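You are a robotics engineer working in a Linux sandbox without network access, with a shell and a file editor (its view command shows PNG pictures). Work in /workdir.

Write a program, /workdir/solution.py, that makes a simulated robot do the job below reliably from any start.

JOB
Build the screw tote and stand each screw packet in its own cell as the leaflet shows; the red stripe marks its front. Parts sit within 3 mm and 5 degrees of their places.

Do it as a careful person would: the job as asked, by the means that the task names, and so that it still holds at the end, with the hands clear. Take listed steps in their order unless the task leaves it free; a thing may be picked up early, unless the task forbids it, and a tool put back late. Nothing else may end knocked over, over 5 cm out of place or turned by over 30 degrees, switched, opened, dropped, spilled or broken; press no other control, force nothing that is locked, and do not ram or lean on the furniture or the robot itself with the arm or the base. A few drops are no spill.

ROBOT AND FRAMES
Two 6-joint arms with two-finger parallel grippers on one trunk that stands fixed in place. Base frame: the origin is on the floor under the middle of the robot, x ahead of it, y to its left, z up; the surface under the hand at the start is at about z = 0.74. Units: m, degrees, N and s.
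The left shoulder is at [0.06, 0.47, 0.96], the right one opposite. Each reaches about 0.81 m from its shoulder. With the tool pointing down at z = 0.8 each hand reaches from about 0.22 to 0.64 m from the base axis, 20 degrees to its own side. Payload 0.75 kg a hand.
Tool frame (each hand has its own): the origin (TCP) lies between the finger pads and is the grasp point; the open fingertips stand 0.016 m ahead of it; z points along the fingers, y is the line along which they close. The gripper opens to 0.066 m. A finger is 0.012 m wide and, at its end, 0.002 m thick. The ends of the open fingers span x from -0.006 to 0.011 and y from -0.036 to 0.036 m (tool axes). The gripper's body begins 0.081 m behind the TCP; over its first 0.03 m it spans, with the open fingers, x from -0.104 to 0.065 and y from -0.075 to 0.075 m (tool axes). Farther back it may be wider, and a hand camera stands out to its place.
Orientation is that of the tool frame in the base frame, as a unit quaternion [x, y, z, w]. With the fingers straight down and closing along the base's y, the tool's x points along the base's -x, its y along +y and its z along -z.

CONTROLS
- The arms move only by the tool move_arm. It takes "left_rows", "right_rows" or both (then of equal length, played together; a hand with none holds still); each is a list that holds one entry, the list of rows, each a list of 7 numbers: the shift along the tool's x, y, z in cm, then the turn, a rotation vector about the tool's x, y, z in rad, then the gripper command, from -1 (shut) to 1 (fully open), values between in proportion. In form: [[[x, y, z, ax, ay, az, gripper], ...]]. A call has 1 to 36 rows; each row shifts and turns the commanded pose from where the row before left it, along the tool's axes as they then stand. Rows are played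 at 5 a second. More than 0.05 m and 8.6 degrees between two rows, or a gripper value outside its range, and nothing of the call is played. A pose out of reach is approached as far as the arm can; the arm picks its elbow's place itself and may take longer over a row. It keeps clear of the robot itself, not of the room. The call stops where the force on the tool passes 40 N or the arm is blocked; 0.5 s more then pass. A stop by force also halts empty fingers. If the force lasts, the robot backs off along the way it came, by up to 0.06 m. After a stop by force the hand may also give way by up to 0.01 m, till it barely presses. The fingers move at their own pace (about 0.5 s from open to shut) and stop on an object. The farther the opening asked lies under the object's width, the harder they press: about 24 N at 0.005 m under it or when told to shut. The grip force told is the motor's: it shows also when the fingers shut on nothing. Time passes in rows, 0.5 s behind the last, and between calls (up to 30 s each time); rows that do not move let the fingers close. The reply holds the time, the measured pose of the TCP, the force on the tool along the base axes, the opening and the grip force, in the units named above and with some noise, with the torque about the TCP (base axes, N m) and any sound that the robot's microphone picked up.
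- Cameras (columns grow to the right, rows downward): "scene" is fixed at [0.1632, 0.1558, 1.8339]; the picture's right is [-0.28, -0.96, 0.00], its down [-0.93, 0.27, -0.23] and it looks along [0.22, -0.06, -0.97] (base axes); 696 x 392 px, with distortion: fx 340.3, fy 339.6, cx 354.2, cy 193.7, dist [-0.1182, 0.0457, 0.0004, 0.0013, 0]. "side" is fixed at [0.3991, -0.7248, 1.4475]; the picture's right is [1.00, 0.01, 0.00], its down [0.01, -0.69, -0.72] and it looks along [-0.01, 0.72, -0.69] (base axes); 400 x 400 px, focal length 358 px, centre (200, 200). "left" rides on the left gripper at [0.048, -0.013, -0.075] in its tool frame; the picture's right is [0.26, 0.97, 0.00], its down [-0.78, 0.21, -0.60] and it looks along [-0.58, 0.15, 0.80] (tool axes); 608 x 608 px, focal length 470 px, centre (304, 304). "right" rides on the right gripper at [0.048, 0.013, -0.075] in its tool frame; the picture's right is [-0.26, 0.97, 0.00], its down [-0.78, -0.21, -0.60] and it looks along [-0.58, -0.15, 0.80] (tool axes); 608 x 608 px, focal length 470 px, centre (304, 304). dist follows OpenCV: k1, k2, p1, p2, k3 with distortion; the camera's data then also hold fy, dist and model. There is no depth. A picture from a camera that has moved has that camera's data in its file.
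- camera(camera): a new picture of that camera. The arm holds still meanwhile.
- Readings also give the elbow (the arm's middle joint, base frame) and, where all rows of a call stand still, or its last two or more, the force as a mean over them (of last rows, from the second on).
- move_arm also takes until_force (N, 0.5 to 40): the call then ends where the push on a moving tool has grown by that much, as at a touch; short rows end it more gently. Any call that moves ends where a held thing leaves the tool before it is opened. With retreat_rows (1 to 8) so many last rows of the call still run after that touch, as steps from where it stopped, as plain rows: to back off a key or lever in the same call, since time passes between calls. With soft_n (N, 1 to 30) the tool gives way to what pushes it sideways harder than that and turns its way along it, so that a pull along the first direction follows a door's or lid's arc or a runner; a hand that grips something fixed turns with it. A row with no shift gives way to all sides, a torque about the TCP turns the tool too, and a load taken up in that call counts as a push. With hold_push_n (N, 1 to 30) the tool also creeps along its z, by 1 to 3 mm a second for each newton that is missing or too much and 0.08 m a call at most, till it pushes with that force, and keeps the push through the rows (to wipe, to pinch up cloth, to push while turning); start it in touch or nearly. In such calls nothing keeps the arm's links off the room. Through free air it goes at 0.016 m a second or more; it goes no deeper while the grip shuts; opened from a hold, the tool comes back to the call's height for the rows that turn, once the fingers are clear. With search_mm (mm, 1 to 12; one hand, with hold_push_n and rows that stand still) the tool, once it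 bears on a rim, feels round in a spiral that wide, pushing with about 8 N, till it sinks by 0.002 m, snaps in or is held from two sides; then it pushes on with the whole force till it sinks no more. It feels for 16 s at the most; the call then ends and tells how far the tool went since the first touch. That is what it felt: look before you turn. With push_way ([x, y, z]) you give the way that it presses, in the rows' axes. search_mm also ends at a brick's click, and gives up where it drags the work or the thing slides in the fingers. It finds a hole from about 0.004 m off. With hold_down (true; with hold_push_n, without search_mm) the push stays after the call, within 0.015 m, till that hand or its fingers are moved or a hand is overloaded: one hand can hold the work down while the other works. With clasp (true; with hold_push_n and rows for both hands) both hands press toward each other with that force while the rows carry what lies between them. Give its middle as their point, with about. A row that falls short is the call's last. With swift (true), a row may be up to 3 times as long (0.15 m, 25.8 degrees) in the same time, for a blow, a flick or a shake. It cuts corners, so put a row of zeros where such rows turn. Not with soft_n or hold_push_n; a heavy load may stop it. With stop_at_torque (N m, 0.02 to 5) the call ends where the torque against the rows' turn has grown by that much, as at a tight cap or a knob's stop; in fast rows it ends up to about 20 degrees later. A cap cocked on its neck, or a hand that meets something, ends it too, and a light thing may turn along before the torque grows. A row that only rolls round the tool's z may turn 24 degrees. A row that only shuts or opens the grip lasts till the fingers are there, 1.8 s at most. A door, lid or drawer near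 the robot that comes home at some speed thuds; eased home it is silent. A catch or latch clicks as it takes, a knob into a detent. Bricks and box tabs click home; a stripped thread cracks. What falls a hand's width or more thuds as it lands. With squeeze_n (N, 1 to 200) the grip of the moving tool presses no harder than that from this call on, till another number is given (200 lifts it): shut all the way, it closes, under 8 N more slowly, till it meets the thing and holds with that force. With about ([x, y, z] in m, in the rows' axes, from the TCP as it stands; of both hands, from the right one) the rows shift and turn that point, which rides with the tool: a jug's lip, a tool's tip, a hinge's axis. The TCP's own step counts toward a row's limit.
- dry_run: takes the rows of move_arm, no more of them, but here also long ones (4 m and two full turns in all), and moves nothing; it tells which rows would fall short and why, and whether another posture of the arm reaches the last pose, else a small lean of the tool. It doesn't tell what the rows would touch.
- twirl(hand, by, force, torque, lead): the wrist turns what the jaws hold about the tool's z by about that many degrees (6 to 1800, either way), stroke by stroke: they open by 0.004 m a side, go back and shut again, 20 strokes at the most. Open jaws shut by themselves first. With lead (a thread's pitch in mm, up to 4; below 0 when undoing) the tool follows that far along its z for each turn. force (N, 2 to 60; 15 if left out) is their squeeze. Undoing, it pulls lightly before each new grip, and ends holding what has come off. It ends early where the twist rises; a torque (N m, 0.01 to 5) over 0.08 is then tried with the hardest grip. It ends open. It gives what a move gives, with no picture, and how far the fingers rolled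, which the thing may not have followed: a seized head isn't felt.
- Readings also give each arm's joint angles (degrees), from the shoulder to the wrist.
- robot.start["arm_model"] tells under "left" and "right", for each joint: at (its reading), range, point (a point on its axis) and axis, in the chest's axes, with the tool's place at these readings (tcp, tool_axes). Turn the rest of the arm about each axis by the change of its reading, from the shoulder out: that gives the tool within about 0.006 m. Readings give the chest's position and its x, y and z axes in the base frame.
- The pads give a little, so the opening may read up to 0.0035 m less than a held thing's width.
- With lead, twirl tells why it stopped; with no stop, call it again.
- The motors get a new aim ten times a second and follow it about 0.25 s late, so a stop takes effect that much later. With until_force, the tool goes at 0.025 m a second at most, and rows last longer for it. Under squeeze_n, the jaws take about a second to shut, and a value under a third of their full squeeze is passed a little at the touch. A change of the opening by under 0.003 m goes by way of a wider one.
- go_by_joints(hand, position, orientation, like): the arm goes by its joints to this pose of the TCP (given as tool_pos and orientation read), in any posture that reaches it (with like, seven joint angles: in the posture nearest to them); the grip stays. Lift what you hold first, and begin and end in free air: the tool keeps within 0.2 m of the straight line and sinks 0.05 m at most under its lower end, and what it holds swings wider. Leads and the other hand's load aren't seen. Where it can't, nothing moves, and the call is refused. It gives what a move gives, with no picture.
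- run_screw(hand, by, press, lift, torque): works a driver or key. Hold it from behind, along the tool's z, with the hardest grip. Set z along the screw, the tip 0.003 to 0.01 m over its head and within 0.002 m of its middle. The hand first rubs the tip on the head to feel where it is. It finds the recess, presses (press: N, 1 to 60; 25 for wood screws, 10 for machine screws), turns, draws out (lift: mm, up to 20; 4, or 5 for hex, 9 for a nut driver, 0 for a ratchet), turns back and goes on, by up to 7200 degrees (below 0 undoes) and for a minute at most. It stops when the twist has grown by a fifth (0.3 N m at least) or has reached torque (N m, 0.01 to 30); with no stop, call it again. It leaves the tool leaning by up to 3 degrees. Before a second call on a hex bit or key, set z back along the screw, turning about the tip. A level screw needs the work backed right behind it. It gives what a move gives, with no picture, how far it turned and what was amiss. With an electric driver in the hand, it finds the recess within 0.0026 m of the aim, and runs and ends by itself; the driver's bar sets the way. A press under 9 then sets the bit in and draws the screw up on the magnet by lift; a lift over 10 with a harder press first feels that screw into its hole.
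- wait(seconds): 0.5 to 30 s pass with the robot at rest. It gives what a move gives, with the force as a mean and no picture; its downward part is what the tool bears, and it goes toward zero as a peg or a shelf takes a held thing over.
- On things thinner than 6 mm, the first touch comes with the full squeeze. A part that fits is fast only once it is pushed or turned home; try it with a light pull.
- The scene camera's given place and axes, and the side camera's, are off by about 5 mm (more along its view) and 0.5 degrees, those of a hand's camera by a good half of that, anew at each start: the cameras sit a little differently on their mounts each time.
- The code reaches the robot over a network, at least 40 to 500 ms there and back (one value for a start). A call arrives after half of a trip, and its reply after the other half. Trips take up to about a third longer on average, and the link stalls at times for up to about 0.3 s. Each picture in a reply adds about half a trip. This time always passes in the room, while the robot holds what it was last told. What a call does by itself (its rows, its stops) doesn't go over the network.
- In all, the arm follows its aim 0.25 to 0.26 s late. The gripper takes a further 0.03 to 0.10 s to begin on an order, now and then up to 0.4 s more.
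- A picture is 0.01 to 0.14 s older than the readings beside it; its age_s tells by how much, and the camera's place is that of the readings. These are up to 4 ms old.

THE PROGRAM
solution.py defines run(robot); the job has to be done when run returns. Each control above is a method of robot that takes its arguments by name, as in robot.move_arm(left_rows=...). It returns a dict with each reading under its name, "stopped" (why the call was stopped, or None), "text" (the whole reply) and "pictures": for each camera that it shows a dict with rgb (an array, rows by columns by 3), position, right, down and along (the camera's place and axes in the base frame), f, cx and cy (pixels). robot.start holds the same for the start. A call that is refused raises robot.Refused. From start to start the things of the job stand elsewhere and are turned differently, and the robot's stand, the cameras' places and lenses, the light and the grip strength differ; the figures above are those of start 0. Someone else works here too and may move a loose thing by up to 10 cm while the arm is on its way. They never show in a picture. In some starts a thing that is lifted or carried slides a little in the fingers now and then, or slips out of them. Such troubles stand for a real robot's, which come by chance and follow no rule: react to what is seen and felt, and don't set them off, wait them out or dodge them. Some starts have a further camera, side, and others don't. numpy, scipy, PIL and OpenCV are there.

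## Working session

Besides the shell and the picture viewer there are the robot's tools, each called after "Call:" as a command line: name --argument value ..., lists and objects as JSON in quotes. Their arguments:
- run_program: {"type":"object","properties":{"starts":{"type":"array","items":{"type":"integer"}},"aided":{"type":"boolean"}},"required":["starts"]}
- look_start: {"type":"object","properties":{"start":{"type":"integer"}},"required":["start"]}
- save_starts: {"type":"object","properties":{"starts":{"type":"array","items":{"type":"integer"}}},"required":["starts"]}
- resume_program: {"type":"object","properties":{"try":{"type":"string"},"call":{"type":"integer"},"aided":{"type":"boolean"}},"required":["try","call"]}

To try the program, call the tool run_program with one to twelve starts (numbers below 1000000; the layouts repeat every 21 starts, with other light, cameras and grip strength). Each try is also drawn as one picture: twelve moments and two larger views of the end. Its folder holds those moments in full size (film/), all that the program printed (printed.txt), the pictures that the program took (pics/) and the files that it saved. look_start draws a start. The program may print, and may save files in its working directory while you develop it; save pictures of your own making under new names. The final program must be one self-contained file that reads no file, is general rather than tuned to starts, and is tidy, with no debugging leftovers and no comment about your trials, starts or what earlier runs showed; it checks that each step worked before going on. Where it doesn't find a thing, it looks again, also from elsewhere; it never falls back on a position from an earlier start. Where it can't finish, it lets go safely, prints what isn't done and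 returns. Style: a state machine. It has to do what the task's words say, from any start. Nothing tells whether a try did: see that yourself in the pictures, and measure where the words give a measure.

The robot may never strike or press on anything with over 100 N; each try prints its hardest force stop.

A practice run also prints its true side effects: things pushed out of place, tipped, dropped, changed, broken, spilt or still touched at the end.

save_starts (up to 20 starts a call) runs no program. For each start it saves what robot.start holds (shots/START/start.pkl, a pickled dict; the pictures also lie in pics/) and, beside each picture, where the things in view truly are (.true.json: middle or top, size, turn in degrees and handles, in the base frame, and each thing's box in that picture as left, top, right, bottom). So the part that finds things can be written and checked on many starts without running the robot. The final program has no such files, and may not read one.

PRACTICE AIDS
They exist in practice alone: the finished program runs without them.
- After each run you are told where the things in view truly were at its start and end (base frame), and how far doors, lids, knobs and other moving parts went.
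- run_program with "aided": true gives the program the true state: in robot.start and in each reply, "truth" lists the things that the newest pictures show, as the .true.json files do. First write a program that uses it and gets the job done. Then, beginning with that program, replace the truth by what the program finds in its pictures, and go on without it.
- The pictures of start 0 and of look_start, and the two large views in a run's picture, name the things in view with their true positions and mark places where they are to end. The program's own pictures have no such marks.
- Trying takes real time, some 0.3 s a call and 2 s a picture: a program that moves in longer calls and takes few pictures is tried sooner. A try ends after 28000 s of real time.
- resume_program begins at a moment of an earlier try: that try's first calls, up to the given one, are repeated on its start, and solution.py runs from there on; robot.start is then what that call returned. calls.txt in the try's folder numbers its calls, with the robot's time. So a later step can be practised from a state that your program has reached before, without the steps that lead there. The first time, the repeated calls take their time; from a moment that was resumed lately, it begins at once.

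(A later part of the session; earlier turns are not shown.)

Call:
run_program --starts '[55,56,57,58,59,60,61,62,63,64,65,66]' --aided true

```text
start 55: the program ran to its end; ended at 1126 s after 550 calls; force stops 0; side effects: tt block was pushed out of place; picture: runs/028_start55/film.png
truly, at the start (base frame, m): tote floor middle [0.533, 0.004, 0.749], turned -94.0 degrees; grooved corner post middle [0.669, -0.098, 0.778], turned 45.0 degrees; grooved corner post middle [0.383, 0.192, 0.778], turned 41.0 degrees; grooved corner post middle [0.353, 0.092, 0.778], turned 47.0 degrees; grooved corner post middle [0.582, -0.205, 0.778], turned 173.0 degrees; long side board middle [0.394, 0.354, 0.77], turned -106.0 degrees; short end board middle [0.471, 0.331, 0.77], turned -106.0 degrees; notched divider middle [0.548, 0.309, 0.774], turned -106.0 degrees; cap rail middle [0.314, 0.39, 0.748], turned 74.0 degrees; long side board middle [0.433, 0.342, 0.77], turned -106.0 degrees; short end board middle [0.51, 0.32, 0.77], turned -106.0 degrees; notched divider middle [0.586, 0.298, 0.774], turned -106.0 degrees; cap rail middle [0.471, -0.364, 0.748], turned 176.0 degrees; handle board middle [0.625, 0.286, 0.806], turned -106.0 degrees; red screw packet middle [0.332, -0.122, 0.773], turned 126.0 degrees; yellow screw packet middle [0.587, -0.295, 0.773], turned 23.0 degrees
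truly, at the end (base frame, m): tote floor middle [0.357, 0.011, 0.749], turned -89.0 degrees; grooved corner post middle [0.417, 0.119, 0.782], turned 1.0 degrees; grooved corner post middle [0.294, 0.117, 0.782], turned 91.0 degrees; grooved corner post middle [0.296, -0.096, 0.782], turned -179.0 degrees; grooved corner post middle [0.42, -0.095, 0.782], turned -89.0 degrees; long side board middle [0.393, 0.354, 0.77], turned -106.0 degrees; short end board middle [0.47, 0.332, 0.77], turned -106.0 degrees; notched divider middle [0.357, 0.045, 0.775], turned -179.0 degrees; cap rail middle [0.314, 0.39, 0.748], turned 74.0 degrees; long side board middle [0.432, 0.343, 0.77], turned -106.0 degrees; short end board middle [0.509, 0.32, 0.77], turned -106.0 degrees; notched divider middle [0.346, 0.0, 0.761], turned 167.0 degrees; cap rail middle [0.471, -0.364, 0.748], turned 176.0 degrees; handle board middle [0.624, 0.287, 0.806], turned -106.0 degrees; red screw packet middle [0.393, -0.436, 0.773], turned -176.0 degrees; yellow screw packet middle [0.587, -0.295, 0.773], turned 23.0 degrees

start 56: the program ran to its end; ended at 2445 s after 1186 calls; force stops 0; side effects: none; picture: runs/028_start56/film.png
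truly, at the start (base frame, m): tote floor middle [0.478, -0.007, 0.749], turned -91.0 degrees; grooved corner post middle [0.347, 0.122, 0.784], turned -94.0 degrees; grooved corner post middle [0.552, 0.172, 0.778], turned -105.0 degrees; grooved corner post middle [0.267, 0.103, 0.778], turned 4.0 degrees; grooved corner post middle [0.592, -0.183, 0.778], turned -69.0 degrees; long side board middle [0.347, 0.294, 0.77], turned -79.0 degrees; short end board middle [0.426, 0.308, 0.77], turned -79.0 degrees; notched divider middle [0.504, 0.323, 0.774], turned -79.0 degrees; cap rail middle [0.228, 0.084, 0.748], turned -89.0 degrees; long side board middle [0.386, 0.301, 0.77], turned -79.0 degrees; short end board middle [0.465, 0.316, 0.77], turned -79.0 degrees; notched divider middle [0.543, 0.33, 0.774], turned -79.0 degrees; cap rail middle [0.23, -0.094, 0.748], turned 99.0 degrees; handle board middle [0.583, 0.338, 0.806], turned -79.0 degrees; red screw packet middle [0.297, -0.38, 0.773], turned -172.0 degrees; yellow screw packet middle [0.48, -0.475, 0.773], turned 141.0 degrees
truly, at the end (base frame, m): tote floor middle [0.347, 0.019, 0.749], turned -91.0 degrees; grooved corner post middle [0.283, -0.087, 0.782], turned 178.0 degrees; grooved corner post middle [0.411, 0.124, 0.782], turned -1.0 degrees; grooved corner post middle [0.287, 0.126, 0.782], turned 89.0 degrees; grooved corner post middle [0.407, -0.09, 0.782], turned -91.0 degrees; long side board middle [0.285, 0.019, 0.78], turned -91.0 degrees; short end board middle [0.349, 0.126, 0.78], turned -1.0 degrees; notched divider middle [0.347, 0.051, 0.775], turned -1.0 degrees; cap rail middle [0.35, 0.125, 0.811], turned -1.0 degrees; long side board middle [0.409, 0.017,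 0.78], turned -91.0 degrees; short end board middle [0.345, -0.089, 0.78], turned -1.0 degrees; notched divider middle [0.346, -0.015, 0.775], turned -1.0 degrees; cap rail middle [0.346, -0.089, 0.811], turned -1.0 degrees; handle board middle [0.346, 0.018, 0.816], turned -91.0 degrees; red screw packet middle [0.297, -0.38, 0.773], turned -172.0 degrees; yellow screw packet middle [0.319, 0.019, 0.791], turned -91.0 degrees

start 57: the program ran to its end; ended at 2302 s after 1259 calls; force stops 0; side effects: tt block was pushed out of place; picture: runs/028_start57/film.png
truly, at the start (base frame, m): tote floor middle [0.552, 0.105, 0.749], turned 89.0 degrees; grooved corner post middle [0.344, 0.022, 0.778], turned -71.0 degrees; grooved corner post middle [0.52, 0.285, 0.778], turned 63.0 degrees; grooved corner post middle [0.486, -0.151, 0.778], turned 11.0 degrees; grooved corner post middle [0.358, -0.096, 0.778], turned 6.0 degrees; long side board middle [0.398, 0.426, 0.77], turned -102.0 degrees; short end board middle [0.476, 0.409, 0.77], turned -102.0 degrees; notched divider middle [0.554, 0.392, 0.774], turned -102.0 degrees; cap rail middle [0.323, 0.137, 0.748], turned 94.0 degrees; long side board middle [0.437, 0.418, 0.77], turned -102.0 degrees; short end board middle [0.515, 0.401, 0.77], turned -102.0 degrees; notched divider middle [0.593, 0.384, 0.774], turned -102.0 degrees; cap rail middle [0.54, -0.241, 0.748], turned -79.0 degrees; handle board middle [0.632, 0.375, 0.806], turned -102.0 degrees; red screw packet middle [0.45, -0.227, 0.773], turned 179.0 degrees; yellow screw packet middle [0.681, -0.382, 0.773], turned 61.0 degrees
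truly, at the end (base frame, m): tote floor middle [0.353, 0.009, 0.749], turned 90.0 degrees; grooved corner post middle [0.291, -0.098, 0.782], turned -180.0 degrees; grooved corner post middle [0.415, 0.116, 0.782], turned 0.0 degrees; grooved corner post middle [0.415, -0.098, 0.782], turned -90.0 degrees; grooved corner post middle [0.291, 0.116, 0.782], turned 90.0 degrees; long side board middle [0.415, 0.008, 0.78], turned -90.0 degrees; short end board middle [0.353, -0.099, 0.78], turned 180.0 degrees; notched divider middle [0.353, 0.042, 0.774], turned 180.0 degrees; cap rail middle [0.353, 0.117, 0.811], turned 0.0 degrees; long side board middle [0.291, 0.009, 0.78], turned 90.0 degrees; short end board middle [0.354, 0.116, 0.78], turned 180.0 degrees; notched divider middle [0.353, -0.024, 0.774], turned 0.0 degrees; cap rail middle [0.353, -0.099, 0.811], turned 180.0 degrees; handle board middle [0.353, 0.009, 0.816], turned 90.0 degrees; red screw packet middle [0.381, -0.057, 0.791], turned -90.0 degrees; yellow screw packet middle [0.381, 0.009, 0.791], turned -90.0 degrees

start 58: the program ran to its end; ended at 2356 s after 1328 calls; force stops 0; side effects: none; picture: runs/028_start58/film.png
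truly, at the start (base frame, m): tote floor middle [0.498, 0.04, 0.749], turned -91.0 degrees; grooved corner post middle [0.293, 0.201, 0.778], turned 33.0 degrees; grooved corner post middle [0.381, -0.209, 0.778], turned 16.0 degrees; grooved corner post middle [0.344, -0.028, 0.784], turned -84.0 degrees; grooved corner post middle [0.291, 0.138, 0.778], turned -154.0 degrees; long side board middle [0.363, 0.353, 0.77], turned -105.0 degrees; short end board middle [0.44, 0.332, 0.77], turned -105.0 degrees; notched divider middle [0.518, 0.311, 0.774], turned -105.0 degrees; cap rail middle [0.241, 0.05, 0.748], turned 87.0 degrees; long side board middle [0.402, 0.342, 0.77], turned -105.0 degrees; short end board middle [0.479, 0.321, 0.77], turned -105.0 degrees; notched divider middle [0.556, 0.301, 0.774], turned -105.0 degrees; cap rail middle [0.283, -0.045, 0.748], turned -90.0 degrees; handle board middle [0.595, 0.29, 0.806], turned -105.0 degrees; red screw packet middle [0.306, -0.369, 0.773], turned 97.0 degrees; yellow screw packet middle [0.48, -0.412, 0.773], turned -31.0 degrees
truly, at the end (base frame, m): tote floor middle [0.399, 0.033, 0.749], turned -89.0 degrees; grooved corner post middle [0.334, 0.139, 0.782], turned 91.0 degrees; grooved corner post middle [0.339, -0.076, 0.782], turned -179.0 degrees; grooved corner post middle [0.463, -0.073, 0.782], turned -89.0 degrees; grooved corner post middle [0.458, 0.141, 0.782], turned 1.0 degrees; long side board middle [0.46, 0.033, 0.78], turned 91.0 degrees; short end board middle [0.395, 0.14, 0.78], turned 1.0 degrees; notched divider middle [0.397, 0.066, 0.774], turned 1.0 degrees; cap rail middle [0.401, -0.075, 0.811], turned -178.0 degrees; long side board middle [0.337, 0.031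, 0.78], turned -89.0 degrees; short end board middle [0.4, -0.075, 0.78], turned -179.0 degrees; notched divider middle [0.399, 0.0, 0.775], turned 1.0 degrees; cap rail middle [0.396, 0.141, 0.811], turned 1.0 degrees; handle board middle [0.398, 0.032, 0.816], turned -89.0 degrees; red screw packet middle [0.368, 0.099, 0.791], turned 91.0 degrees; yellow screw packet middle [0.37, 0.033, 0.791], turned 91.0 degrees

start 59: the program ran to its end; ended at 355 s after 171 calls; force stops 0; side effects: tt block was pushed out of place; picture: runs/028_start59/film.png
truly, at the start (base frame, m): tote floor middle [0.532, 0.029, 0.749], turned -90.0 degrees; grooved corner post middle [0.323, 0.257, 0.778], turned -120.0 degrees; grooved corner post middle [0.347, -0.202, 0.778], turned 70.0 degrees; grooved corner post middle [0.393, -0.147, 0.778], turned -178.0 degrees; grooved corner post middle [0.539, -0.168, 0.778], turned -57.0 degrees; long side board middle [0.387, 0.274, 0.77], turned -86.0 degrees; short end board middle [0.467, 0.28, 0.77], turned -86.0 degrees; notched divider middle [0.547, 0.285, 0.774], turned -86.0 degrees; cap rail middle [0.314, 0.147, 0.748], turned 98.0 degrees; long side board middle [0.427, 0.277, 0.77], turned -86.0 degrees; short end board middle [0.507, 0.283, 0.77], turned -86.0 degrees; notched divider middle [0.587, 0.288, 0.774], turned -86.0 degrees; cap rail middle [0.315, -0.097, 0.748], turned -83.0 degrees; handle board middle [0.627, 0.291, 0.806], turned -86.0 degrees; red screw packet middle [0.542, -0.26, 0.773], turned -48.0 degrees; yellow screw packet middle [0.468, -0.249, 0.773], turned -98.0 degrees
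truly, at the end (base frame, m): tote floor middle [0.629, 0.011, 0.749], turned -89.0 degrees; grooved corner post middle [0.323, 0.257, 0.778], turned -120.0 degrees; grooved corner post middle [0.347, -0.202, 0.778], turned 70.0 degrees; grooved corner post middle [0.432, -0.44, 0.751], turned -160.0 degrees; grooved corner post middle [0.539, -0.168, 0.778], turned -57.0 degrees; long side board middle [0.387, 0.274, 0.77], turned -86.0 degrees; short end board middle [0.467, 0.28, 0.77], turned -86.0 degrees; notched divider middle [0.547, 0.285, 0.774], turned -86.0 degrees; cap rail middle [0.396, 0.266, 0.8], turned 134.0 degrees; long side board middle [0.427, 0.277, 0.77], turned -86.0 degrees; short end board middle [0.507, 0.283, 0.77], turned -86.0 degrees; notched divider middle [0.587, 0.288, 0.774], turned -86.0 degrees; cap rail middle [0.333, -0.454, 0.748], turned 90.0 degrees; handle board middle [0.627, 0.291, 0.806], turned -86.0 degrees; red screw packet middle [0.542, -0.26, 0.773], turned -48.0 degrees; yellow screw packet middle [0.468, -0.249, 0.773], turned -98.0 degrees

start 60: the program ran to its end; ended at 994 s after 502 calls; force stops 0; side effects: tt block was pushed out of place; picture: runs/028_start60/film.png
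truly, at the start (base frame, m): tote floor middle [0.582, 0.104, 0.749], turned -92.0 degrees; grooved corner post middle [0.315, 0.345, 0.778], turned 115.0 degrees; grooved corner post middle [0.323, -0.191, 0.778], turned -139.0 degrees; grooved corner post middle [0.468, -0.076, 0.778], turned -171.0 degrees; grooved corner post middle [0.454, 0.029, 0.778], turned -45.0 degrees; long side board middle [0.408, 0.386, 0.77], turned -82.0 degrees; short end board middle [0.487, 0.397, 0.77], turned -82.0 degrees; notched divider middle [0.566, 0.407, 0.774], turned -82.0 degrees; cap rail middle [0.321, 0.169, 0.748], turned -117.0 degrees; long side board middle [0.447, 0.391, 0.77], turned -82.0 degrees; short end board middle [0.527, 0.402, 0.77], turned -82.0 degrees; notched divider middle [0.606, 0.413, 0.774], turned -82.0 degrees; cap rail middle [0.464, 0.19, 0.748], turned -89.0 degrees; handle board middle [0.646, 0.418, 0.806], turned -82.0 degrees; red screw packet middle [0.373, -0.31, 0.773], turned 107.0 degrees; yellow screw packet middle [0.384, -0.21, 0.773], turned -116.0 degrees
truly, at the end (base frame, m): tote floor middle [0.354, 0.018, 0.749], turned -88.0 degrees; grooved corner post middle [0.289, 0.122, 0.782], turned 92.0 degrees; grooved corner post middle [0.296, -0.091, 0.782], turned -179.0 degrees; grooved corner post middle [0.413, 0.127, 0.782], turned 2.0 degrees; grooved corner post middle [0.42, -0.087, 0.782], turned -88.0 degrees; long side board middle [0.408, 0.386, 0.77], turned -82.0 degrees; short end board middle [0.487, 0.397, 0.77], turned -82.0 degrees; notched divider middle [0.54, 0.403, 0.783], turned -82.0 degrees; cap rail middle [0.364, 0.574, 0.748], turned -120.0 degrees; long side board middle [0.447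, 0.391, 0.77], turned -82.0 degrees; short end board middle [0.526, 0.402, 0.77], turned -82.0 degrees; notched divider middle [0.606, 0.412, 0.774], turned -82.0 degrees; cap rail middle [0.553, 0.609, 0.748], turned 150.0 degrees; handle board middle [0.645, 0.418, 0.806], turned -82.0 degrees; red screw packet middle [0.373, -0.31, 0.773], turned 107.0 degrees; yellow screw packet middle [0.384, -0.21, 0.773], turned -116.0 degrees

start 61: the program ran to its end; ended at 623 s after 344 calls; force stops 0; side effects: none; picture: runs/028_start61/film.png
truly, at the start (base frame, m): tote floor middle [0.534, 0.045, 0.749], turned -91.0 degrees; grooved corner post middle [0.383, 0.209, 0.778], turned -48.0 degrees; grooved corner post middle [0.669, 0.018, 0.778], turned 5.0 degrees; grooved corner post middle [0.411, 0.002, 0.784], turned -89.0 degrees; grooved corner post middle [0.637, -0.116, 0.778], turned -28.0 degrees; long side board middle [0.316, 0.339, 0.77], turned -86.0 degrees; short end board middle [0.395, 0.344, 0.77], turned -86.0 degrees; notched divider middle [0.475, 0.35, 0.774], turned -86.0 degrees; cap rail middle [0.335, 0.078, 0.748], turned -112.0 degrees; long side board middle [0.355, 0.342, 0.77], turned -86.0 degrees; short end board middle [0.435, 0.347, 0.77], turned -86.0 degrees; notched divider middle [0.515, 0.353, 0.774], turned -86.0 degrees; cap rail middle [0.522, -0.21, 0.748], turned 99.0 degrees; handle board middle [0.555, 0.356, 0.806], turned -86.0 degrees; red screw packet middle [0.494, -0.346, 0.773], turned -73.0 degrees; yellow screw packet middle [0.642, -0.221, 0.773], turned 132.0 degrees
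truly, at the end (base frame, m): tote floor middle [0.359, 0.016, 0.749], turned -88.0 degrees; grooved corner post middle [0.293, 0.121, 0.782], turned 92.0 degrees; grooved corner post middle [0.417, 0.125, 0.782], turned 2.0 degrees; grooved corner post middle [0.3, -0.092, 0.782], turned -178.0 degrees; grooved corner post middle [0.424, -0.089, 0.782], turned -88.0 degrees; long side board middle [0.316, 0.339, 0.77], turned -86.0 degrees; short end board middle [0.396, 0.344, 0.77], turned -86.0 degrees; notched divider middle [0.465, 0.349, 0.766], turned -86.0 degrees; cap rail middle [0.426, 0.508, 0.748], turned 0.0 degrees; long side board middle [0.356, 0.342, 0.77], turned -86.0 degrees; short end board middle [0.436, 0.347, 0.77], turned -86.0 degrees; notched divider middle [0.515, 0.353, 0.774], turned -86.0 degrees; cap rail middle [0.522, -0.21, 0.748], turned 99.0 degrees; handle board middle [0.555, 0.356, 0.806], turned -86.0 degrees; red screw packet middle [0.494, -0.346, 0.773], turned -73.0 degrees; yellow screw packet middle [0.642, -0.221, 0.773], turned 132.0 degrees

start 62: the program ran to its end; ended at 1046 s after 490 calls; force stops 0; side effects: none; picture: runs/028_start62/film.png
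truly, at the start (base frame, m): tote floor middle [0.473, 0.124, 0.749], turned -87.0 degrees; grooved corner post middle [0.599, 0.28, 0.778], turned 161.0 degrees; grooved corner post middle [0.347, 0.182, 0.784], turned -93.0 degrees; grooved corner post middle [0.336, 0.002, 0.778], turned 87.0 degrees; grooved corner post middle [0.348, -0.148, 0.778], turned -101.0 degrees; long side board middle [0.352, 0.42, 0.77], turned -80.0 degrees; short end board middle [0.43, 0.434, 0.77], turned -80.0 degrees; notched divider middle [0.509, 0.447, 0.774], turned -80.0 degrees; cap rail middle [0.278, 0.236, 0.748], turned -100.0 degrees; long side board middle [0.391, 0.427, 0.77], turned -80.0 degrees; short end board middle [0.47, 0.441, 0.77], turned -80.0 degrees; notched divider middle [0.549, 0.454, 0.774], turned -80.0 degrees; cap rail middle [0.269, -0.001, 0.748], turned -90.0 degrees; handle board middle [0.588, 0.461, 0.806], turned -80.0 degrees; red screw packet middle [0.277, -0.183, 0.773], turned -129.0 degrees; yellow screw packet middle [0.388, -0.234, 0.773], turned -149.0 degrees
truly, at the end (base frame, m): tote floor middle [0.333, 0.028, 0.749], turned -89.0 degrees; grooved corner post middle [0.393, 0.136, 0.782], turned 1.0 degrees; grooved corner post middle [0.27, 0.134, 0.782], turned 91.0 degrees; grooved corner post middle [0.397, -0.078, 0.782], turned -89.0 degrees; grooved corner post middle [0.272, -0.08, 0.782], turned 180.0 degrees; long side board middle [0.351, 0.42, 0.77], turned -80.0 degrees; short end board middle [0.43, 0.434, 0.77], turned -80.0 degrees; notched divider middle [0.332, 0.061, 0.774], turned 1.0 degrees; cap rail middle [0.354, 0.604, 0.748], turned -178.0 degrees; long side board middle [0.391, 0.427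, 0.77], turned -80.0 degrees; short end board middle [0.47, 0.441, 0.77], turned -80.0 degrees; notched divider middle [0.567, 0.451, 0.779], turned -80.0 degrees; cap rail middle [0.452, -0.302, 0.748], turned -150.0 degrees; handle board middle [0.59, 0.461, 0.806], turned -80.0 degrees; red screw packet middle [0.277, -0.183, 0.773], turned -129.0 degrees; yellow screw packet middle [0.388, -0.234, 0.773], turned -149.0 degrees

start 63: the program ran to its end; ended at 2409 s after 1307 calls; force stops 0; side effects: tt block was pushed out of place; picture: runs/028_start63/film.png
truly, at the start (base frame, m): tote floor middle [0.514, 0.067, 0.749], turned -91.0 degrees; grooved corner post middle [0.297, 0.346, 0.778], turned -127.0 degrees; grooved corner post middle [0.374, -0.128, 0.778], turned -45.0 degrees; grooved corner post middle [0.506, -0.138, 0.778], turned -160.0 degrees; grooved corner post middle [0.446, -0.192, 0.778], turned -165.0 degrees; long side board middle [0.378, 0.306, 0.77], turned -62.0 degrees; short end board middle [0.449, 0.343, 0.77], turned -62.0 degrees; notched divider middle [0.519, 0.381, 0.774], turned -62.0 degrees; cap rail middle [0.264, 0.212, 0.748], turned -92.0 degrees; long side board middle [0.413, 0.324, 0.77], turned -62.0 degrees; short end board middle [0.484, 0.362, 0.77], turned -62.0 degrees; notched divider middle [0.555, 0.399, 0.774], turned -62.0 degrees; cap rail middle [0.28, -0.015, 0.748], turned -99.0 degrees; handle board middle [0.59, 0.418, 0.806], turned -62.0 degrees; red screw packet middle [0.603, -0.125, 0.773], turned -74.0 degrees; yellow screw packet middle [0.409, -0.382, 0.773], turned 177.0 degrees
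truly, at the end (base frame, m): tote floor middle [0.346, 0.02, 0.749], turned -90.0 degrees; grooved corner post middle [0.408, 0.127, 0.782], turned -2.0 degrees; grooved corner post middle [0.284, 0.127, 0.782], turned 90.0 degrees; grooved corner post middle [0.284, -0.088, 0.782], turned 180.0 degrees; grooved corner post middle [0.408, -0.087, 0.782], turned -87.0 degrees; long side board middle [0.284, 0.021, 0.78], turned 90.0 degrees; short end board middle [0.346, 0.127, 0.78], turned 0.0 degrees; notched divider middle [0.345, -0.013, 0.774], turned 0.0 degrees; cap rail middle [0.346, 0.128, 0.811], turned 0.0 degrees; long side board middle [0.408, 0.02, 0.78], turned -90.0 degrees; short end board middle [0.346, -0.088, 0.78], turned 0.0 degrees; notched divider middle [0.346, 0.053, 0.774], turned 0.0 degrees; cap rail middle [0.346, -0.088, 0.811], turned 0.0 degrees; handle board middle [0.346, 0.02, 0.816], turned -90.0 degrees; red screw packet middle [0.318, 0.087, 0.791], turned -90.0 degrees; yellow screw packet middle [0.318, 0.02, 0.791], turned -90.0 degrees

start 64: the program ran to its end; ended at 707 s after 375 calls; force stops 0; side effects: none; picture: runs/028_start64/film.png
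truly, at the start (base frame, m): tote floor middle [0.491, 0.053, 0.749], turned -84.0 degrees; grooved corner post middle [0.43, 0.304, 0.778], turned 85.0 degrees; grooved corner post middle [0.35, 0.122, 0.784], turned -91.0 degrees; grooved corner post middle [0.567, -0.152, 0.778], turned 63.0 degrees; grooved corner post middle [0.396, -0.174, 0.778], turned 82.0 degrees; long side board middle [0.318, 0.406, 0.77], turned -85.0 degrees; short end board middle [0.398, 0.412, 0.77], turned -85.0 degrees; notched divider middle [0.478, 0.418, 0.774], turned -85.0 degrees; cap rail middle [0.261, 0.166, 0.748], turned -92.0 degrees; long side board middle [0.358, 0.409, 0.77], turned -85.0 degrees; short end board middle [0.438, 0.415, 0.77], turned -85.0 degrees; notched divider middle [0.518, 0.421, 0.774], turned -85.0 degrees; cap rail middle [0.297, -0.08, 0.748], turned 31.0 degrees; handle board middle [0.557, 0.425, 0.806], turned -85.0 degrees; red screw packet middle [0.628, -0.131, 0.773], turned 62.0 degrees; yellow screw packet middle [0.488, -0.131, 0.773], turned -52.0 degrees
truly, at the end (base frame, m): tote floor middle [0.337, 0.017, 0.749], turned -90.0 degrees; grooved corner post middle [0.276, 0.123, 0.782], turned 90.0 degrees; grooved corner post middle [0.506, 0.276, 0.778], turned -91.0 degrees; grooved corner post middle [0.275, -0.09, 0.782], turned -180.0 degrees; grooved corner post middle [0.399, -0.09, 0.782], turned -90.0 degrees; long side board middle [0.318, 0.406, 0.77], turned -85.0 degrees; short end board middle [0.398, 0.412, 0.77], turned -85.0 degrees; notched divider middle [0.478, 0.418, 0.774], turned -85.0 degrees; cap rail middle [0.363, 0.576, 0.748], turned -1.0 degrees; long side board middle [0.358, 0.409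, 0.77], turned -85.0 degrees; short end board middle [0.438, 0.415, 0.77], turned -85.0 degrees; notched divider middle [0.518, 0.421, 0.774], turned -85.0 degrees; cap rail middle [0.52, -0.363, 0.748], turned 29.0 degrees; handle board middle [0.557, 0.425, 0.806], turned -85.0 degrees; red screw packet middle [0.628, -0.131, 0.773], turned 62.0 degrees; yellow screw packet middle [0.579, -0.435, 0.773], turned 29.0 degrees

start 65: the program ran to its end; ended at 2338 s after 1327 calls; force stops 0; side effects: tt block was pushed out of place; picture: runs/028_start65/film.png
truly, at the start (base frame, m): tote floor middle [0.552, -0.067, 0.749], turned -90.0 degrees; grooved corner post middle [0.482, 0.119, 0.778], turned 31.0 degrees; grooved corner post middle [0.41, 0.087, 0.778], turned -75.0 degrees; grooved corner post middle [0.317, 0.006, 0.778], turned 54.0 degrees; grooved corner post middle [0.329, -0.114, 0.778], turned 34.0 degrees; long side board middle [0.373, 0.221, 0.77], turned -86.0 degrees; short end board middle [0.453, 0.226, 0.77], turned -86.0 degrees; notched divider middle [0.533, 0.232, 0.774], turned -86.0 degrees; cap rail middle [0.312, 0.125, 0.748], turned 91.0 degrees; long side board middle [0.413, 0.223, 0.77], turned -86.0 degrees; short end board middle [0.493, 0.229, 0.77], turned -86.0 degrees; notched divider middle [0.573, 0.235, 0.774], turned -86.0 degrees; cap rail middle [0.491, -0.254, 0.748], turned -6.0 degrees; handle board middle [0.612, 0.238, 0.806], turned -86.0 degrees; red screw packet middle [0.539, -0.487, 0.773], turned 47.0 degrees; yellow screw packet middle [0.38, -0.335, 0.773], turned 69.0 degrees
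truly, at the end (base frame, m): tote floor middle [0.44, -0.032, 0.749], turned -89.0 degrees; grooved corner post middle [0.376, 0.074, 0.782], turned 91.0 degrees; grooved corner post middle [0.5, 0.076, 0.782], turned 1.0 degrees; grooved corner post middle [0.379, -0.141, 0.782], turned -179.0 degrees; grooved corner post middle [0.504, -0.139, 0.782], turned -89.0 degrees; long side board middle [0.378, -0.034, 0.78], turned 91.0 degrees; short end board middle [0.437, 0.075, 0.78], turned -179.0 degrees; notched divider middle [0.439, 0.001, 0.774], turned -179.0 degrees; cap rail middle [0.438, 0.075, 0.811], turned 1.0 degrees; long side board middle [0.502, -0.032, 0.78], turned -89.0 degrees; short end board middle [0.441, -0.139, 0.78], turned -179.0 degrees; notched divider middle [0.44, -0.066, 0.774], turned 1.0 degrees; cap rail middle [0.442, -0.139, 0.811], turned 1.0 degrees; handle board middle [0.44, -0.033, 0.816], turned -89.0 degrees; red screw packet middle [0.408, 0.033, 0.791], turned -89.0 degrees; yellow screw packet middle [0.41, -0.032, 0.791], turned -89.0 degrees

start 66: the program ran to its end; ended at 823 s after 414 calls; force stops 0; side effects: tt block was pushed out of place; picture: runs/028_start66/film.png
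truly, at the start (base frame, m): tote floor middle [0.593, 0.099, 0.749], turned -90.0 degrees; grooved corner post middle [0.713, 0.279, 0.778], turned -13.0 degrees; grooved corner post middle [0.368, 0.326, 0.778], turned 57.0 degrees; grooved corner post middle [0.542, 0.285, 0.778], turned -36.0 degrees; grooved corner post middle [0.454, 0.26, 0.778], turned 174.0 degrees; long side board middle [0.42, 0.408, 0.77], turned -96.0 degrees; short end board middle [0.5, 0.399, 0.77], turned -96.0 degrees; notched divider middle [0.579, 0.391, 0.774], turned -96.0 degrees; cap rail middle [0.364, 0.187, 0.748], turned -70.0 degrees; long side board middle [0.46, 0.403, 0.77], turned -96.0 degrees; short end board middle [0.54, 0.395, 0.77], turned -96.0 degrees; notched divider middle [0.619, 0.386, 0.774], turned -96.0 degrees; cap rail middle [0.399, -0.042, 0.748], turned -88.0 degrees; handle board middle [0.659, 0.382, 0.806], turned -96.0 degrees; red screw packet middle [0.414, -0.186, 0.773], turned 173.0 degrees; yellow screw packet middle [0.502, -0.168, 0.773], turned 12.0 degrees
truly, at the end (base frame, m): tote floor middle [0.412, 0.029, 0.749], turned -90.0 degrees; grooved corner post middle [0.473, -0.079, 0.782], turned -90.0 degrees; grooved corner post middle [0.349, -0.078, 0.782], turned 180.0 degrees; grooved corner post middle [0.475, 0.135, 0.782], turned 0.0 degrees; grooved corner post middle [0.35, 0.136, 0.782], turned 90.0 degrees; long side board middle [0.419, 0.408, 0.77], turned -96.0 degrees; short end board middle [0.499, 0.399, 0.77], turned -96.0 degrees; notched divider middle [0.411, 0.062, 0.774], turned 180.0 degrees; cap rail middle [0.519, 0.556, 0.748], turned 149.0 degrees; long side board middle [0.459, 0.404, 0.77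], turned -96.0 degrees; short end board middle [0.539, 0.395, 0.77], turned -96.0 degrees; notched divider middle [0.636, 0.385, 0.779], turned -96.0 degrees; cap rail middle [0.495, -0.334, 0.748], turned -92.0 degrees; handle board middle [0.66, 0.382, 0.806], turned -96.0 degrees; red screw packet middle [0.414, -0.186, 0.773], turned 173.0 degrees; yellow screw packet middle [0.502, -0.168, 0.773], turned 12.0 degrees
```

```bash
cd /workdir && cp -r src src_027 && cat lg st.py && python3 st.py 027 4 | cut -c1-220 | head -120
```

```text
#!/bin/bash
# lg 023_start21 from to [regex]
awk -v a=$2 -v b=$3 '{n=substr($1,2)+0; if(n>=a&&n<=b)print}' /workdir/runs/$1/log.txt | grep -E "${4:-.}" | sed -E 's/ +/ /g; s/\[ /[/g; s/\. / /g; s/ real .*//' | cut -c1-${W:-150}
"""st.py RUN: per start, one token per move: name arm lean/elbow #looks"""
import sys,glob,re,pickle,numpy as np
for d in sorted(glob.glob(f'runs/{sys.argv[1]}*'),key=lambda d:int(d.split('start')[1])):
    M={m[1]:m for m in pickle.load(open(d+'/moves.pkl','rb'))} if glob.glob(d+'/moves.pkl') else {};o=[];cur=None;last=''
    def close():
        global cur
        if cur:
            if cur[2]>int(sys.argv[2]): o.append(f'{cur[0]}/{cur[1]:.0f}#{cur[2]}@{cur[3]}')
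            cur=None
    for l in open(d+'/log.txt'):
        n=int(l[1:].split()[0])
        if 'PLAN' in l: m=re.search(r'PLAN (.*) (left|right) .*lean (\d+) (\d+)',l);plan=m[1][:3]+m[2][0].upper()+m[4]
        if 'STATE' in l or 'TROUBLE' in l: close()
        if 'STATE insert' in l: cur=[plan,0,0,n]
        if cur and 'move' in l and n in M and M[n][7] and not cur[1]: cur[1]=np.degrees(M[n][3][2])
        if cur and 'ERR' in l: cur[2]+=1
        if 'TROUBLE' in l or 'CRASH' in l:
            t=re.sub(r'\b(the|is|a) ','',l.split('] ',1)[1].replace('TROUBLE ','').split(' [')[0])[:60]
            o.append('!' if t==last and o[-1][-1] in '!>' else f'<{n} {t}>');last=t
        if 'END' in l: o.append(l.strip())
    print(d[14:]+':',' '.join(o).replace('! !','!!'))
100024: posL0/104#7@243 raiR0/72#8@558 bluL15/48#5@757 greR0/90#6@842 [978 1775] END real 2410
100025: posL0/102#7@220 posR15/50#5@285 shoL0/109#6@518 greR0/53#6@806 [1017 2009] END real 2532
100026: shoL30/85#6@444 raiL0/102#6@570 yelR15/71#5@618 redL30/41#37@762 <1018 red packet does not go in> [1026 2027] END real 3115
100027: <49 post not where it was seen> <121 rail has moved> <169 purple packet has moved> posR0/46#7@237 purR0/119#6@804 greR0/119#7@932 [1038 1951] END real 2452
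100028: <107 right arm stopped: stopped in row 7 (right hand): held thing> raiL0/123#8@531 <683 right arm stopped: stopped in row 8 (right hand): held thing> bluL0/47#7@834 [943 1691] END real 2217
100029: <111 purple packet has moved> raiR0/137#6@553 redR30/94#5@712 bluL15/56#6@819 purR0/92#5@863 redL0/91#11@917 [1076 2219] END real 2945
100030: <482 short wall has moved> !! ! shoL15/90#8@620 raiL0/126#8@723 raiR15/83#7@769 yelR15/132#7@852 greR0/97#5@938 [1117 2006] END real 2601
100031: <90 right arm stopped: stopped in row 11 (right hand): held thin> <101 rail not where it was seen> posR0/121#7@216 posR0/95#7@260 shoL30/90#6@473 <497 left arm cannot follow line there> raiL30/90#5@676 <700 left 
100032: <59 green packet not where it was seen> posL0/80#5@190 hanL0/50#7@498 yelR15/68#5@619 redR30/113#6@712 purR0/100#5@809 bluL0/44#5@865 <956 left arm stopped: stopped in row 8 (left hand): held thing l> [987 1769] 
100033: <53 post not where it was seen> posR0/114#7@257 <628 fingers do not get around handle> bluL15/49#5@902 <968 fingers have not got red packet> redL0/111#5@1019 [1212 2178] END real 2731
100042: <101 blue packet has moved> <147 floor has moved> <165 left arm stopped: stopped in row 10 (left hand): held thing > <615 left arm stopped: stopped in row 1 (left hand): held thing l> <797 right arm stopped: stop
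100046: posL0/59#7@187 divL15/66#7@368 shoL0/92#8@491 greR0/54#9@833 [1111 2006] END real 2816
```

```bash
cd /workdir && cat src/i_job.py
```

```text
# ---------------------------------------------------------------------------------------------
# The job
# ---------------------------------------------------------------------------------------------

MOST_SETBACKS, MOST_ROUNDS = 10, 30     # without headway


class Seat:
    """A place on the tote's floor, the step that fills it and the height from which it guides its part."""

    def __init__(self, step, shape, place, degrees, entry):
        self.step, self.shape, self.entry = step, shape, entry * MM
        self.local = shift(np.array(place) * MM) @ about(2, degrees * DEG)
        self.thing = None
        self.mended = 0

    def misfit(self):
        """How far the part is off its place, as a share of what the job allows."""
        middle = shift(self.shape.middle)
        error = offset(self.local @ middle, self.thing.local @ middle)
        return max(norm(error[:3]) / (3 * MM), norm(error[3:]) / (5 * DEG))


def frame_seats():
    seats = [Seat(2, POST, (x * POST_X, y * POST_Y, 0), 90 * i, TENON)
             for i, (x, y) in enumerate(((-1, -1), (1, -1), (1, 1), (-1, 1)))]
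    for side in (-1, 1):
        seats += [Seat(3, DIVIDER, (side * SLOT_X, 0, -SLOT_DEPTH), 90, SLOT_DEPTH),
                  Seat(4, SHORT_WALL, (side * POST_X, 0, 0), 90, POST_TOP),
                  Seat(4, LONG_WALL, (0, side * POST_Y, 0), 0, POST_TOP),
                  Seat(6, RAIL, (side * POST_X, 0, POST_TOP), 90, PEG_TOP - POST_TOP)]
    return seats + [Seat(5, HANDLE, (0, 0, 0), 0, 44)]


def read_plan(view):
    """The cell (column, row) of each colour in the leaflet's view from above, or None.
    Row -1 is next to the red stripe."""
    def patches(colour):
        mask = cv2.morphologyEx(view.tint(colour).astype(np.uint8), cv2.MORPH_OPEN, np.ones((4, 4), np.uint8))
        _, _, stats, middles = cv2.connectedComponentsWithStats(mask)
        return sorted((p for p in zip(stats[1:, 4], middles[1:]) if 60 < p[0] < 6000), key=lambda p: -p[0])[:6]

    cells, known, options = grid((-1, 0, 1), (-1, 1), [1]), ('red', 'green', 'blue', 'purple'), []
    for four in itertools.product(*map(patches, known)):
        areas, middles = np.array([p[0] for p in four]), np.array([p[1] for p in four])
        if areas.max() > 2 * areas.min() or np.ptp(middles, axis=0).max() > 5 * math.sqrt(areas.mean()):
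            continue
        for order in map(list, itertools.permutations(range(6), 4)):
            lattice = np.linalg.lstsq(cells[order], middles, None)[0]
            error = np.abs(cells[order] @ lattice - middles).max() / math.sqrt(areas.mean())
            stripe = view.tint('red')[view.index(grid((-.5, 0, .5), np.linspace(-3, -2.3, 8), [1]) @ lattice)]
            if error < .12 and .6 < -np.linalg.det(lattice[:2]) / areas.mean() < 1.5 and stripe.reshape(3, 8).any(1).all():
                rest = sorted(set(range(6)) - set(order), key=lambda i: view.hue[view.index(cells[i] @ lattice)])
                orange, yellow = (view.hue[view.index(cells[i] @ lattice)] for i in rest)
                if view.shows(cells @ lattice).all() and 10 < orange < 35 < yellow < 70:
                    options.append((error, dict(zip(known + ('orange', 'yellow'), cells[order + rest, :2].tolist()))))
    return min(options, key=lambda option: option[0])[1] if options else None


class Job:
    """The state machine. Each state is a method that returns the next one."""

    def __init__(self, robot):
        self.room = Room(robot)
        self.hands = Hands(self.room)
        self.planner = self.hands.planner
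        self.seats = frame_seats()
        self.holder_home = self.sites = None
        self.thing = self.move = self.goals = None
        self.calibrated = self.plan_read = self.stock_taken = self.floor_near = self.unverified = self.abandoned = False
        self.setbacks = self.rounds = 0     # since the last headway
        self.milestones = set()
        self.state = self.survey

    def run(self):
        while self.state:
            try:
                self.state = self.state()
            except (Trouble, self.room.robot.Refused) as trouble:
                print(f'Setback: {trouble}.')
                self.state = self.after_setback()

    def after_setback(self):
        self.setbacks += 1
        self.planner.whim = .5 * (self.setbacks - 1)
        if self.setbacks > MOST_SETBACKS:
            if self.abandoned:
                return self.finish
            self.abandoned = True
            self.headway('abandoned')
        return self.recover

    def headway(self, milestone):
        if milestone not in self.milestones:
            self.milestones.add(milestone)
            self.setbacks = self.rounds = self.planner.whim = 0

    @property
    def due(self):
        """The open seats of the leaflet's first unfinished step."""
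        open_seats = [seat for seat in self.seats if not seat.thing]
        return [seat for seat in open_seats if seat.step == min(seat.step for seat in open_seats)]

    def decide(self):
        room = self.room
        self.rounds += 1
        if self.rounds > MOST_ROUNDS:
            raise Trouble('the work makes no headway')
        if self.abandoned:
            return self.tidy
        if not self.calibrated:
            return self.calibrate if room.floor.found else self.survey
        if not self.plan_read:
            return self.read_leaflet
        if not self.stock_taken:
            return self.take_stock
        if not room.floor.found:
            return self.search
        if self.unverified:
            return self.verify
        if not self.due:
            return self.tidy
        return self.choose if self.floor_near else self.make_room

    def survey(self):
        room = self.room
        for arm in room.arms:
            self.hands.park(arm, wide=True)
        view = room.overview()
        if not room.leaflet:
            room.map_table(view)
        for thing in room.things:
            if not thing.found and not thing.parent and room.discover(view, thing) and thing in (room.floor, room.rack):
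                room.follow(view, room.family(thing))
        if not (room.floor.found or self.calibrated):
            raise Trouble('the floor of the tote is not in view')
        return self.decide

    def calibrate(self):
        for arm in self.room.arms:
            self.hands.park(arm.other)
            self.hands.calibrate(arm)
        self.calibrated = True
        return self.decide

    def read_leaflet(self):
        shape, pose = self.room.leaflet
        points = carry(pose, grid(shape.boxes[0, 1, 0] * np.array([.25, .45, .65]), [-.004], (.04, .08)))
        seen = []

        def dislike(sight, _):
            return 4 * (1 - sight @ rotate(pose, unit(Y - .6 * Z))) + sum(2 * np.exp(8 * (sight @ old - 1)) for old in seen)

        for _ in range(5):
            view = self.hands.look_at(self.room.arms, points, .27, dislike)
            seen.append(unit(points.mean(0) - view.frame.pose[:3, 3]))
            self.room.track(view)
            plan = read_plan(view)
            if plan:
                # The middle cells come first, while the fingers still have room beside them.
                self.seats += [Seat(7 + abs(column), PACKETS[colour], (column * CELL_X, row * CELL_Y, 0), 0, 62)
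                               for colour, (column, row) in plan.items()]
                self.plan_read = True
                return self.decide
        raise Trouble('the plan on the leaflet cannot be read')

    def take_stock(self):
        """Makes sure of every thing from close by, before the hands go down among them."""
        room = self.room
        unseen = [thing for thing in room.present if not (thing.checked or thing.parent)]
        if unseen:
            self.hands.inspect(max(unseen, key=lambda thing: thing.middle[1]))
            return self.decide
        self.stock_taken = True
        self.headway('stock')
        return self.decide if room.present == room.things else self.search

    def search(self):
        """Looks for what is missing: from overhead, then with the hands' cameras all over the table."""
        room = self.room
        missing = [thing for thing in room.things if not thing.found and not thing.parent]
        spots = [thing.middle * [1, 1, 0] + TABLE_Z * Z for thing in missing if thing.astray]
        spots += list(grid(room.table[0, 0] + np.array([.12, .33]), room.table[:, 1].mean() + np.linspace(-.5, .5, 5), [TABLE_Z]))
        self.survey()
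        for spot in spots:
            for thing in missing:
                if thing.found:
                    with contextlib.suppress(Missing):
                        self.hands.inspect(thing)
            if all(thing.found for thing in missing):
                return self.decide
            view = self.hands.look_at(room.arms, spot + grid((-.08, 0, .08), (-.08, 0, .08), [.02]), .3,
                                      lambda sight, _: 4 * (1 + sight[:, 2]))
            room.track(view)
            for thing in missing:
                if not thing.found:
                    room.discover(view, thing)
        room.phantoms.clear()
        raise Trouble('not found: ' + ', '.join(thing.name for thing in missing if not thing.checked))

    def awkwardness(self, site):
        """How hard it is for the arms to fill the seats of a floor at this site."""
        total = 0
        for seat in self.seats:
            shape = seat.shape
            costs = self.planner.ease(shape, np.array([thing.pose for thing in self.room.things if thing.shape is shape]))
            costs += self.planner.ease(shape, site @ seat.local @ shape.symmetries).min(0)
            total += min(costs.min(), 8 if shape in BOARDS else 4)
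            if shape.kind == 'packet':      # beside the handle, only a hand that points straight down has room
                span = min(norm((site @ seat.local)[:2, 3] - arm.shoulder[:2]) for arm in self.room.arms)
                total += 500 * max(span - .575, 0)
        return total

    def floor_way(self):
        """The stops on the floor's way to a site between the arms, and the poses that it sweeps."""
        room, start = self.room, self.room.floor.pose
        rack = Solids.of(room.family(room.rack))
        if self.sites is None:
            places = grid([max(.338, room.table[0, 0] + .078)], np.arange(-.12, .121, .01), [start[2, 3]])
            self.sites = sorted(shift(places) @ about(2, math.copysign(math.pi / 2, heading(start))),
                                key=lambda site: self.awkwardness(site) + 40 * abs(site[1, 3]))
        for site in self.sites:
            for stops in ([site], [shift((start - site)[0, 3] * .8 * X) @ site, site]):
                swept = np.concatenate([a @ motion(np.linspace(0, 1, 9)[1:, None] * offset(a, b))
                                        for a, b in itertools.pairwise([start, *stops])])
                gaps = [rack.distance(carry(pose, FLOOR.edges[:, 0])).min() for pose in (start, *swept)]
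                if gaps[-1] > .03 and min(gaps) > min(gaps[0] - .003, .02):
                    return stops, swept
        raise Trouble('there is no site for the tote between the arms')

    def make_room(self):
        """Sets aside what stands between the floor and the site, where both hands reach every seat."""
        room = self.room
        if self.holder_home is None and room.holder.found:
            self.holder_home = room.holder.pose
        self.hands.inspect(room.floor)
        room.review()
        stops, swept = self.floor_way()
        reserved = [(FLOOR, pose) for pose in swept]
        way, site = Solids(reserved[2:]), Solids(reserved[-1:])
        for thing in room.small[::-1] + [room.holder]:
            points = carry(thing.pose, thing.shape.edges[:, 0]) * [1, 1, 0] + TABLE_Z * Z
            in_holder = thing.shape is POST and Solids.of([room.holder]).distance(points).min() <= 0
            if thing.found and (in_holder or way.distance(points).min() < .015 or site.distance(points).min() < .03):
                self.hands.inspect(thing)
                goals, costs = self.planner.places(thing, [level(thing.pose)], reserved, lambda spots: (
                    norm(spots - thing.middle, axis=1) + 10 * (.12 - site.distance(spots, .12)) +
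                    10 * self.planner.remoteness(spots)), 30)
                self.thing, self.move, self.goals = thing, self.planner.carry(thing, goals, costs, reserved=reserved), None
                return self.pick
        self.hands.drag_floor(stops)
        self.floor_near = norm(offset(stops[-1], room.floor.pose)[:3]) < .015
        if self.floor_near:
            self.headway('floor')
        return self.decide

    def choose(self):
        """Picks the next part in the leaflet's order and plans its move."""
        room = self.room
        due = self.due
        room.review()
        loose = [thing for thing in room.present if not thing.seat and any(seat.shape is thing.shape for seat in due)]
        if len(loose) < len(due) and not (loose and self.setbacks > 2):
            return self.search
        thing = self.thing if self.thing in loose else min(loose, key=lambda t: norm(t.middle - room.floor.middle))
        self.hands.inspect(room.floor)
        self.hands.inspect(thing)
        self.goals = [seat for seat in due if seat.shape is thing.shape]
        goals = np.concatenate([room.floor.pose @ seat.local @ thing.shape.symmetries for seat in self.goals])
        self.thing, rise = thing, self.goals[0].entry + .015
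        plans = [functools.partial(self.planner.carry, direct=thing.shape in BOARDS), self.planner.relay, self.planner.carry]
        for plan in plans[::-1 if self.setbacks > 5 else 1]:
            with contextlib.suppress(Trouble):
                self.move = plan(thing, goals, rise=rise)
                return self.pick
        raise Trouble(f'no way is found to seat the {thing.name}')

    def pick(self):
        self.hands.pick(self.thing, self.move)
        if self.thing.seat:
            self.thing.seat.thing = self.thing.seat = None
        return self.carry_on

    def carry_on(self):
        if self.move.onward:
            return self.hand_over
        return self.insert if self.goals and self.move.final else self.set_down

    def hand_over(self):
        giver = self.move.arm
        self.hands.lift(giver)
        self.hands.take_over(self.move.onward)
        self.move = self.move.onward
        self.hands.withdraw(giver)
        return self.carry_on

    def set_down(self):
        self.hands.lift(self.move.arm)
        self.hands.put(self.move)
        return self.decide

    def regrip(self):
        self.hands.lift(self.move.arm)
        self.hands.regrip(self.move)
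        return self.insert

    def insert(self):
        floor, thing, move = self.room.floor, self.thing, self.move
        target = carry(inverse(floor.pose) @ move.target, thing.shape.middle)
        seat = min(self.goals, key=lambda seat: norm(seat.local[:2, 3] - target[:2]))
        place = floor.pose @ seat.local
        symmetry = inverse(thing.shape.nearest(place, move.target)) @ place
        thing.relabel(symmetry)
        self.move = move._replace(grasp=inverse(symmetry) @ move.grasp, target=place)
        Insertion(self.hands, self.move, seat).run()
        self.unverified = all(other.step != seat.step for other in self.due)
        self.headway((sum(not seat.thing for seat in self.seats), sum(seat.mended for seat in self.seats)))
        return self.decide

    def verify(self):
        """Looks the tote over after each of the leaflet's steps, and mends what is off its place."""
        room = self.room
        self.hands.inspect(room.floor)
        views = self.hands.look_over_tote()
        for seat in self.seats:
            if seat.thing and not room.audit(views, seat.thing):
                room.lose(seat.thing)
                seat.thing.seat = seat.thing = None
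        for seat in sorted(self.seats, key=lambda seat: seat.step):
            if seat.thing and seat.mended < 3 and seat.misfit() > (.65 if seat.shape.kind == 'packet' else .85) + .1 * seat.mended:
                seat.mended += 1
                self.thing, self.goals = seat.thing, [seat]
                with contextlib.suppress(Trouble):
                    self.move = self.planner.carry(seat.thing, (room.floor.pose @ seat.local)[None], rise=.005, direct=True)
                    return self.pick
        self.unverified = False
        return self.decide

    def recover(self):
        """Empties the hands after a setback and takes them clear."""
        room = self.room
        self.stock_taken &= self.setbacks > 3
        for arm in sorted(room.arms, key=lambda arm: bool(arm.held)):
            thing = arm.held
            self.unverified |= bool(thing) and len(room.family(room.floor)) > 1 and norm(thing.middle - room.floor.middle) < .2
            if thing and arm.width < .5 * self.move.width:
                thing.attach(None)
                thing.astray, thing.checked, arm.held = True, False, None
            elif thing is room.floor:
                self.hands.let_go(arm, opening(FLOOR, self.move.width))
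                room.rest(thing)
                thing.checked = False
            elif thing and thing.shape in BOARDS and self.move.final and self.setbacks % 3:
                return self.regrip      # a board that is let go on its edge may fall flat
            elif thing:
                self.move = self.planner.aside(self.move)
                return self.set_down
            if self.planner.gap(arm, arm.joints, arm.width, room.solids([thing])) < .012:
                arm.set_grip(max(arm.grip, min(arm.width + .008, OPEN)))
                self.hands.back_off(arm)
            if arm.other.held and self.planner.apart(arm, arm.joints) < .06:
                self.hands.park(arm)
        return self.decide

    def tidy(self):
        """Puts the posts' holder back where it stood, and first pushes the tote off that place."""
        room, holder, home = self.room, self.room.holder, self.holder_home
        if home is None:
            return self.finish
        if not (holder.found and room.floor.found):
            return self.search
        self.hands.inspect(holder)
        if np.all(np.abs(offset(home, holder.pose)) < spread(28, 15)):
            return self.finish
        self.hands.inspect(room.floor)
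        shifts = grid((-.018, 0, .018), (-.018, 0, .018), [0])
        goals, tote = shift(shifts) @ home, room.family(room.floor)
        outlines = carry(goals, HOLDER.edges[:, 0])

        def gaps(solids, way=0):
            return solids.distance(outlines - way).min(1)

        free = (gaps(room.solids([holder, *tote])) > .004) & (room.inside_table(outlines).min(1) > 0)
        if (free & (gaps(Solids.of(tote)) > .018)).any():
            free &= gaps(Solids.of(tote)) > .018
            self.thing, self.goals = holder, None
            self.move = self.planner.carry(holder, goals[free], 50 * norm(shifts[free], axis=1))
            return self.pick
        others, rim = room.solids(tote), carry(room.floor.pose, FLOOR.edges[:, 0])
        pushes = sorted(grid(np.arange(.02, .3, .01), np.arange(-30, 31, 10) * DEG), key=lambda p: p[0] + .2 * abs(p[1]))
        for (behind, ahead), (length, angle) in itertools.product(((.04, .03), (.025, .015), (.02, .003)), pushes):
            way = length * rotate(about(2, angle), X)
            if ((free & (gaps(Solids.of(tote[:1]), way) > behind)).any() and
                    min(others.distance(rim + share * way).min() for share in (.25, .5, .75, 1)) > ahead):
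                self.unverified = True
                self.hands.push_tote(way / math.ceil(length / .11))
                return self.decide
        raise Trouble('there is no room to put the holder back')

    def finish(self):
        """Lets go, takes the hands clear and tells what is not done."""
        for arm in self.room.arms:
            with contextlib.suppress(Trouble, self.room.robot.Refused):
                if arm.held:
                    self.hands.lower_and_let_go(arm)
                self.hands.park(arm)
        undone = [seat.shape.name for seat in self.seats if not seat.thing or seat.misfit() > 1.2] + ['packets'] * (not self.plan_read)
        if self.holder_home is not None and norm(offset(self.holder_home, self.room.holder.pose)[:3]) > .045:
            undone.append('holder of the posts')
        print('Not done, not in place: ' + ', '.join(undone) if undone else 'The tote is built and filled.')
        return None


def run(robot):
    Job(robot).run()
```

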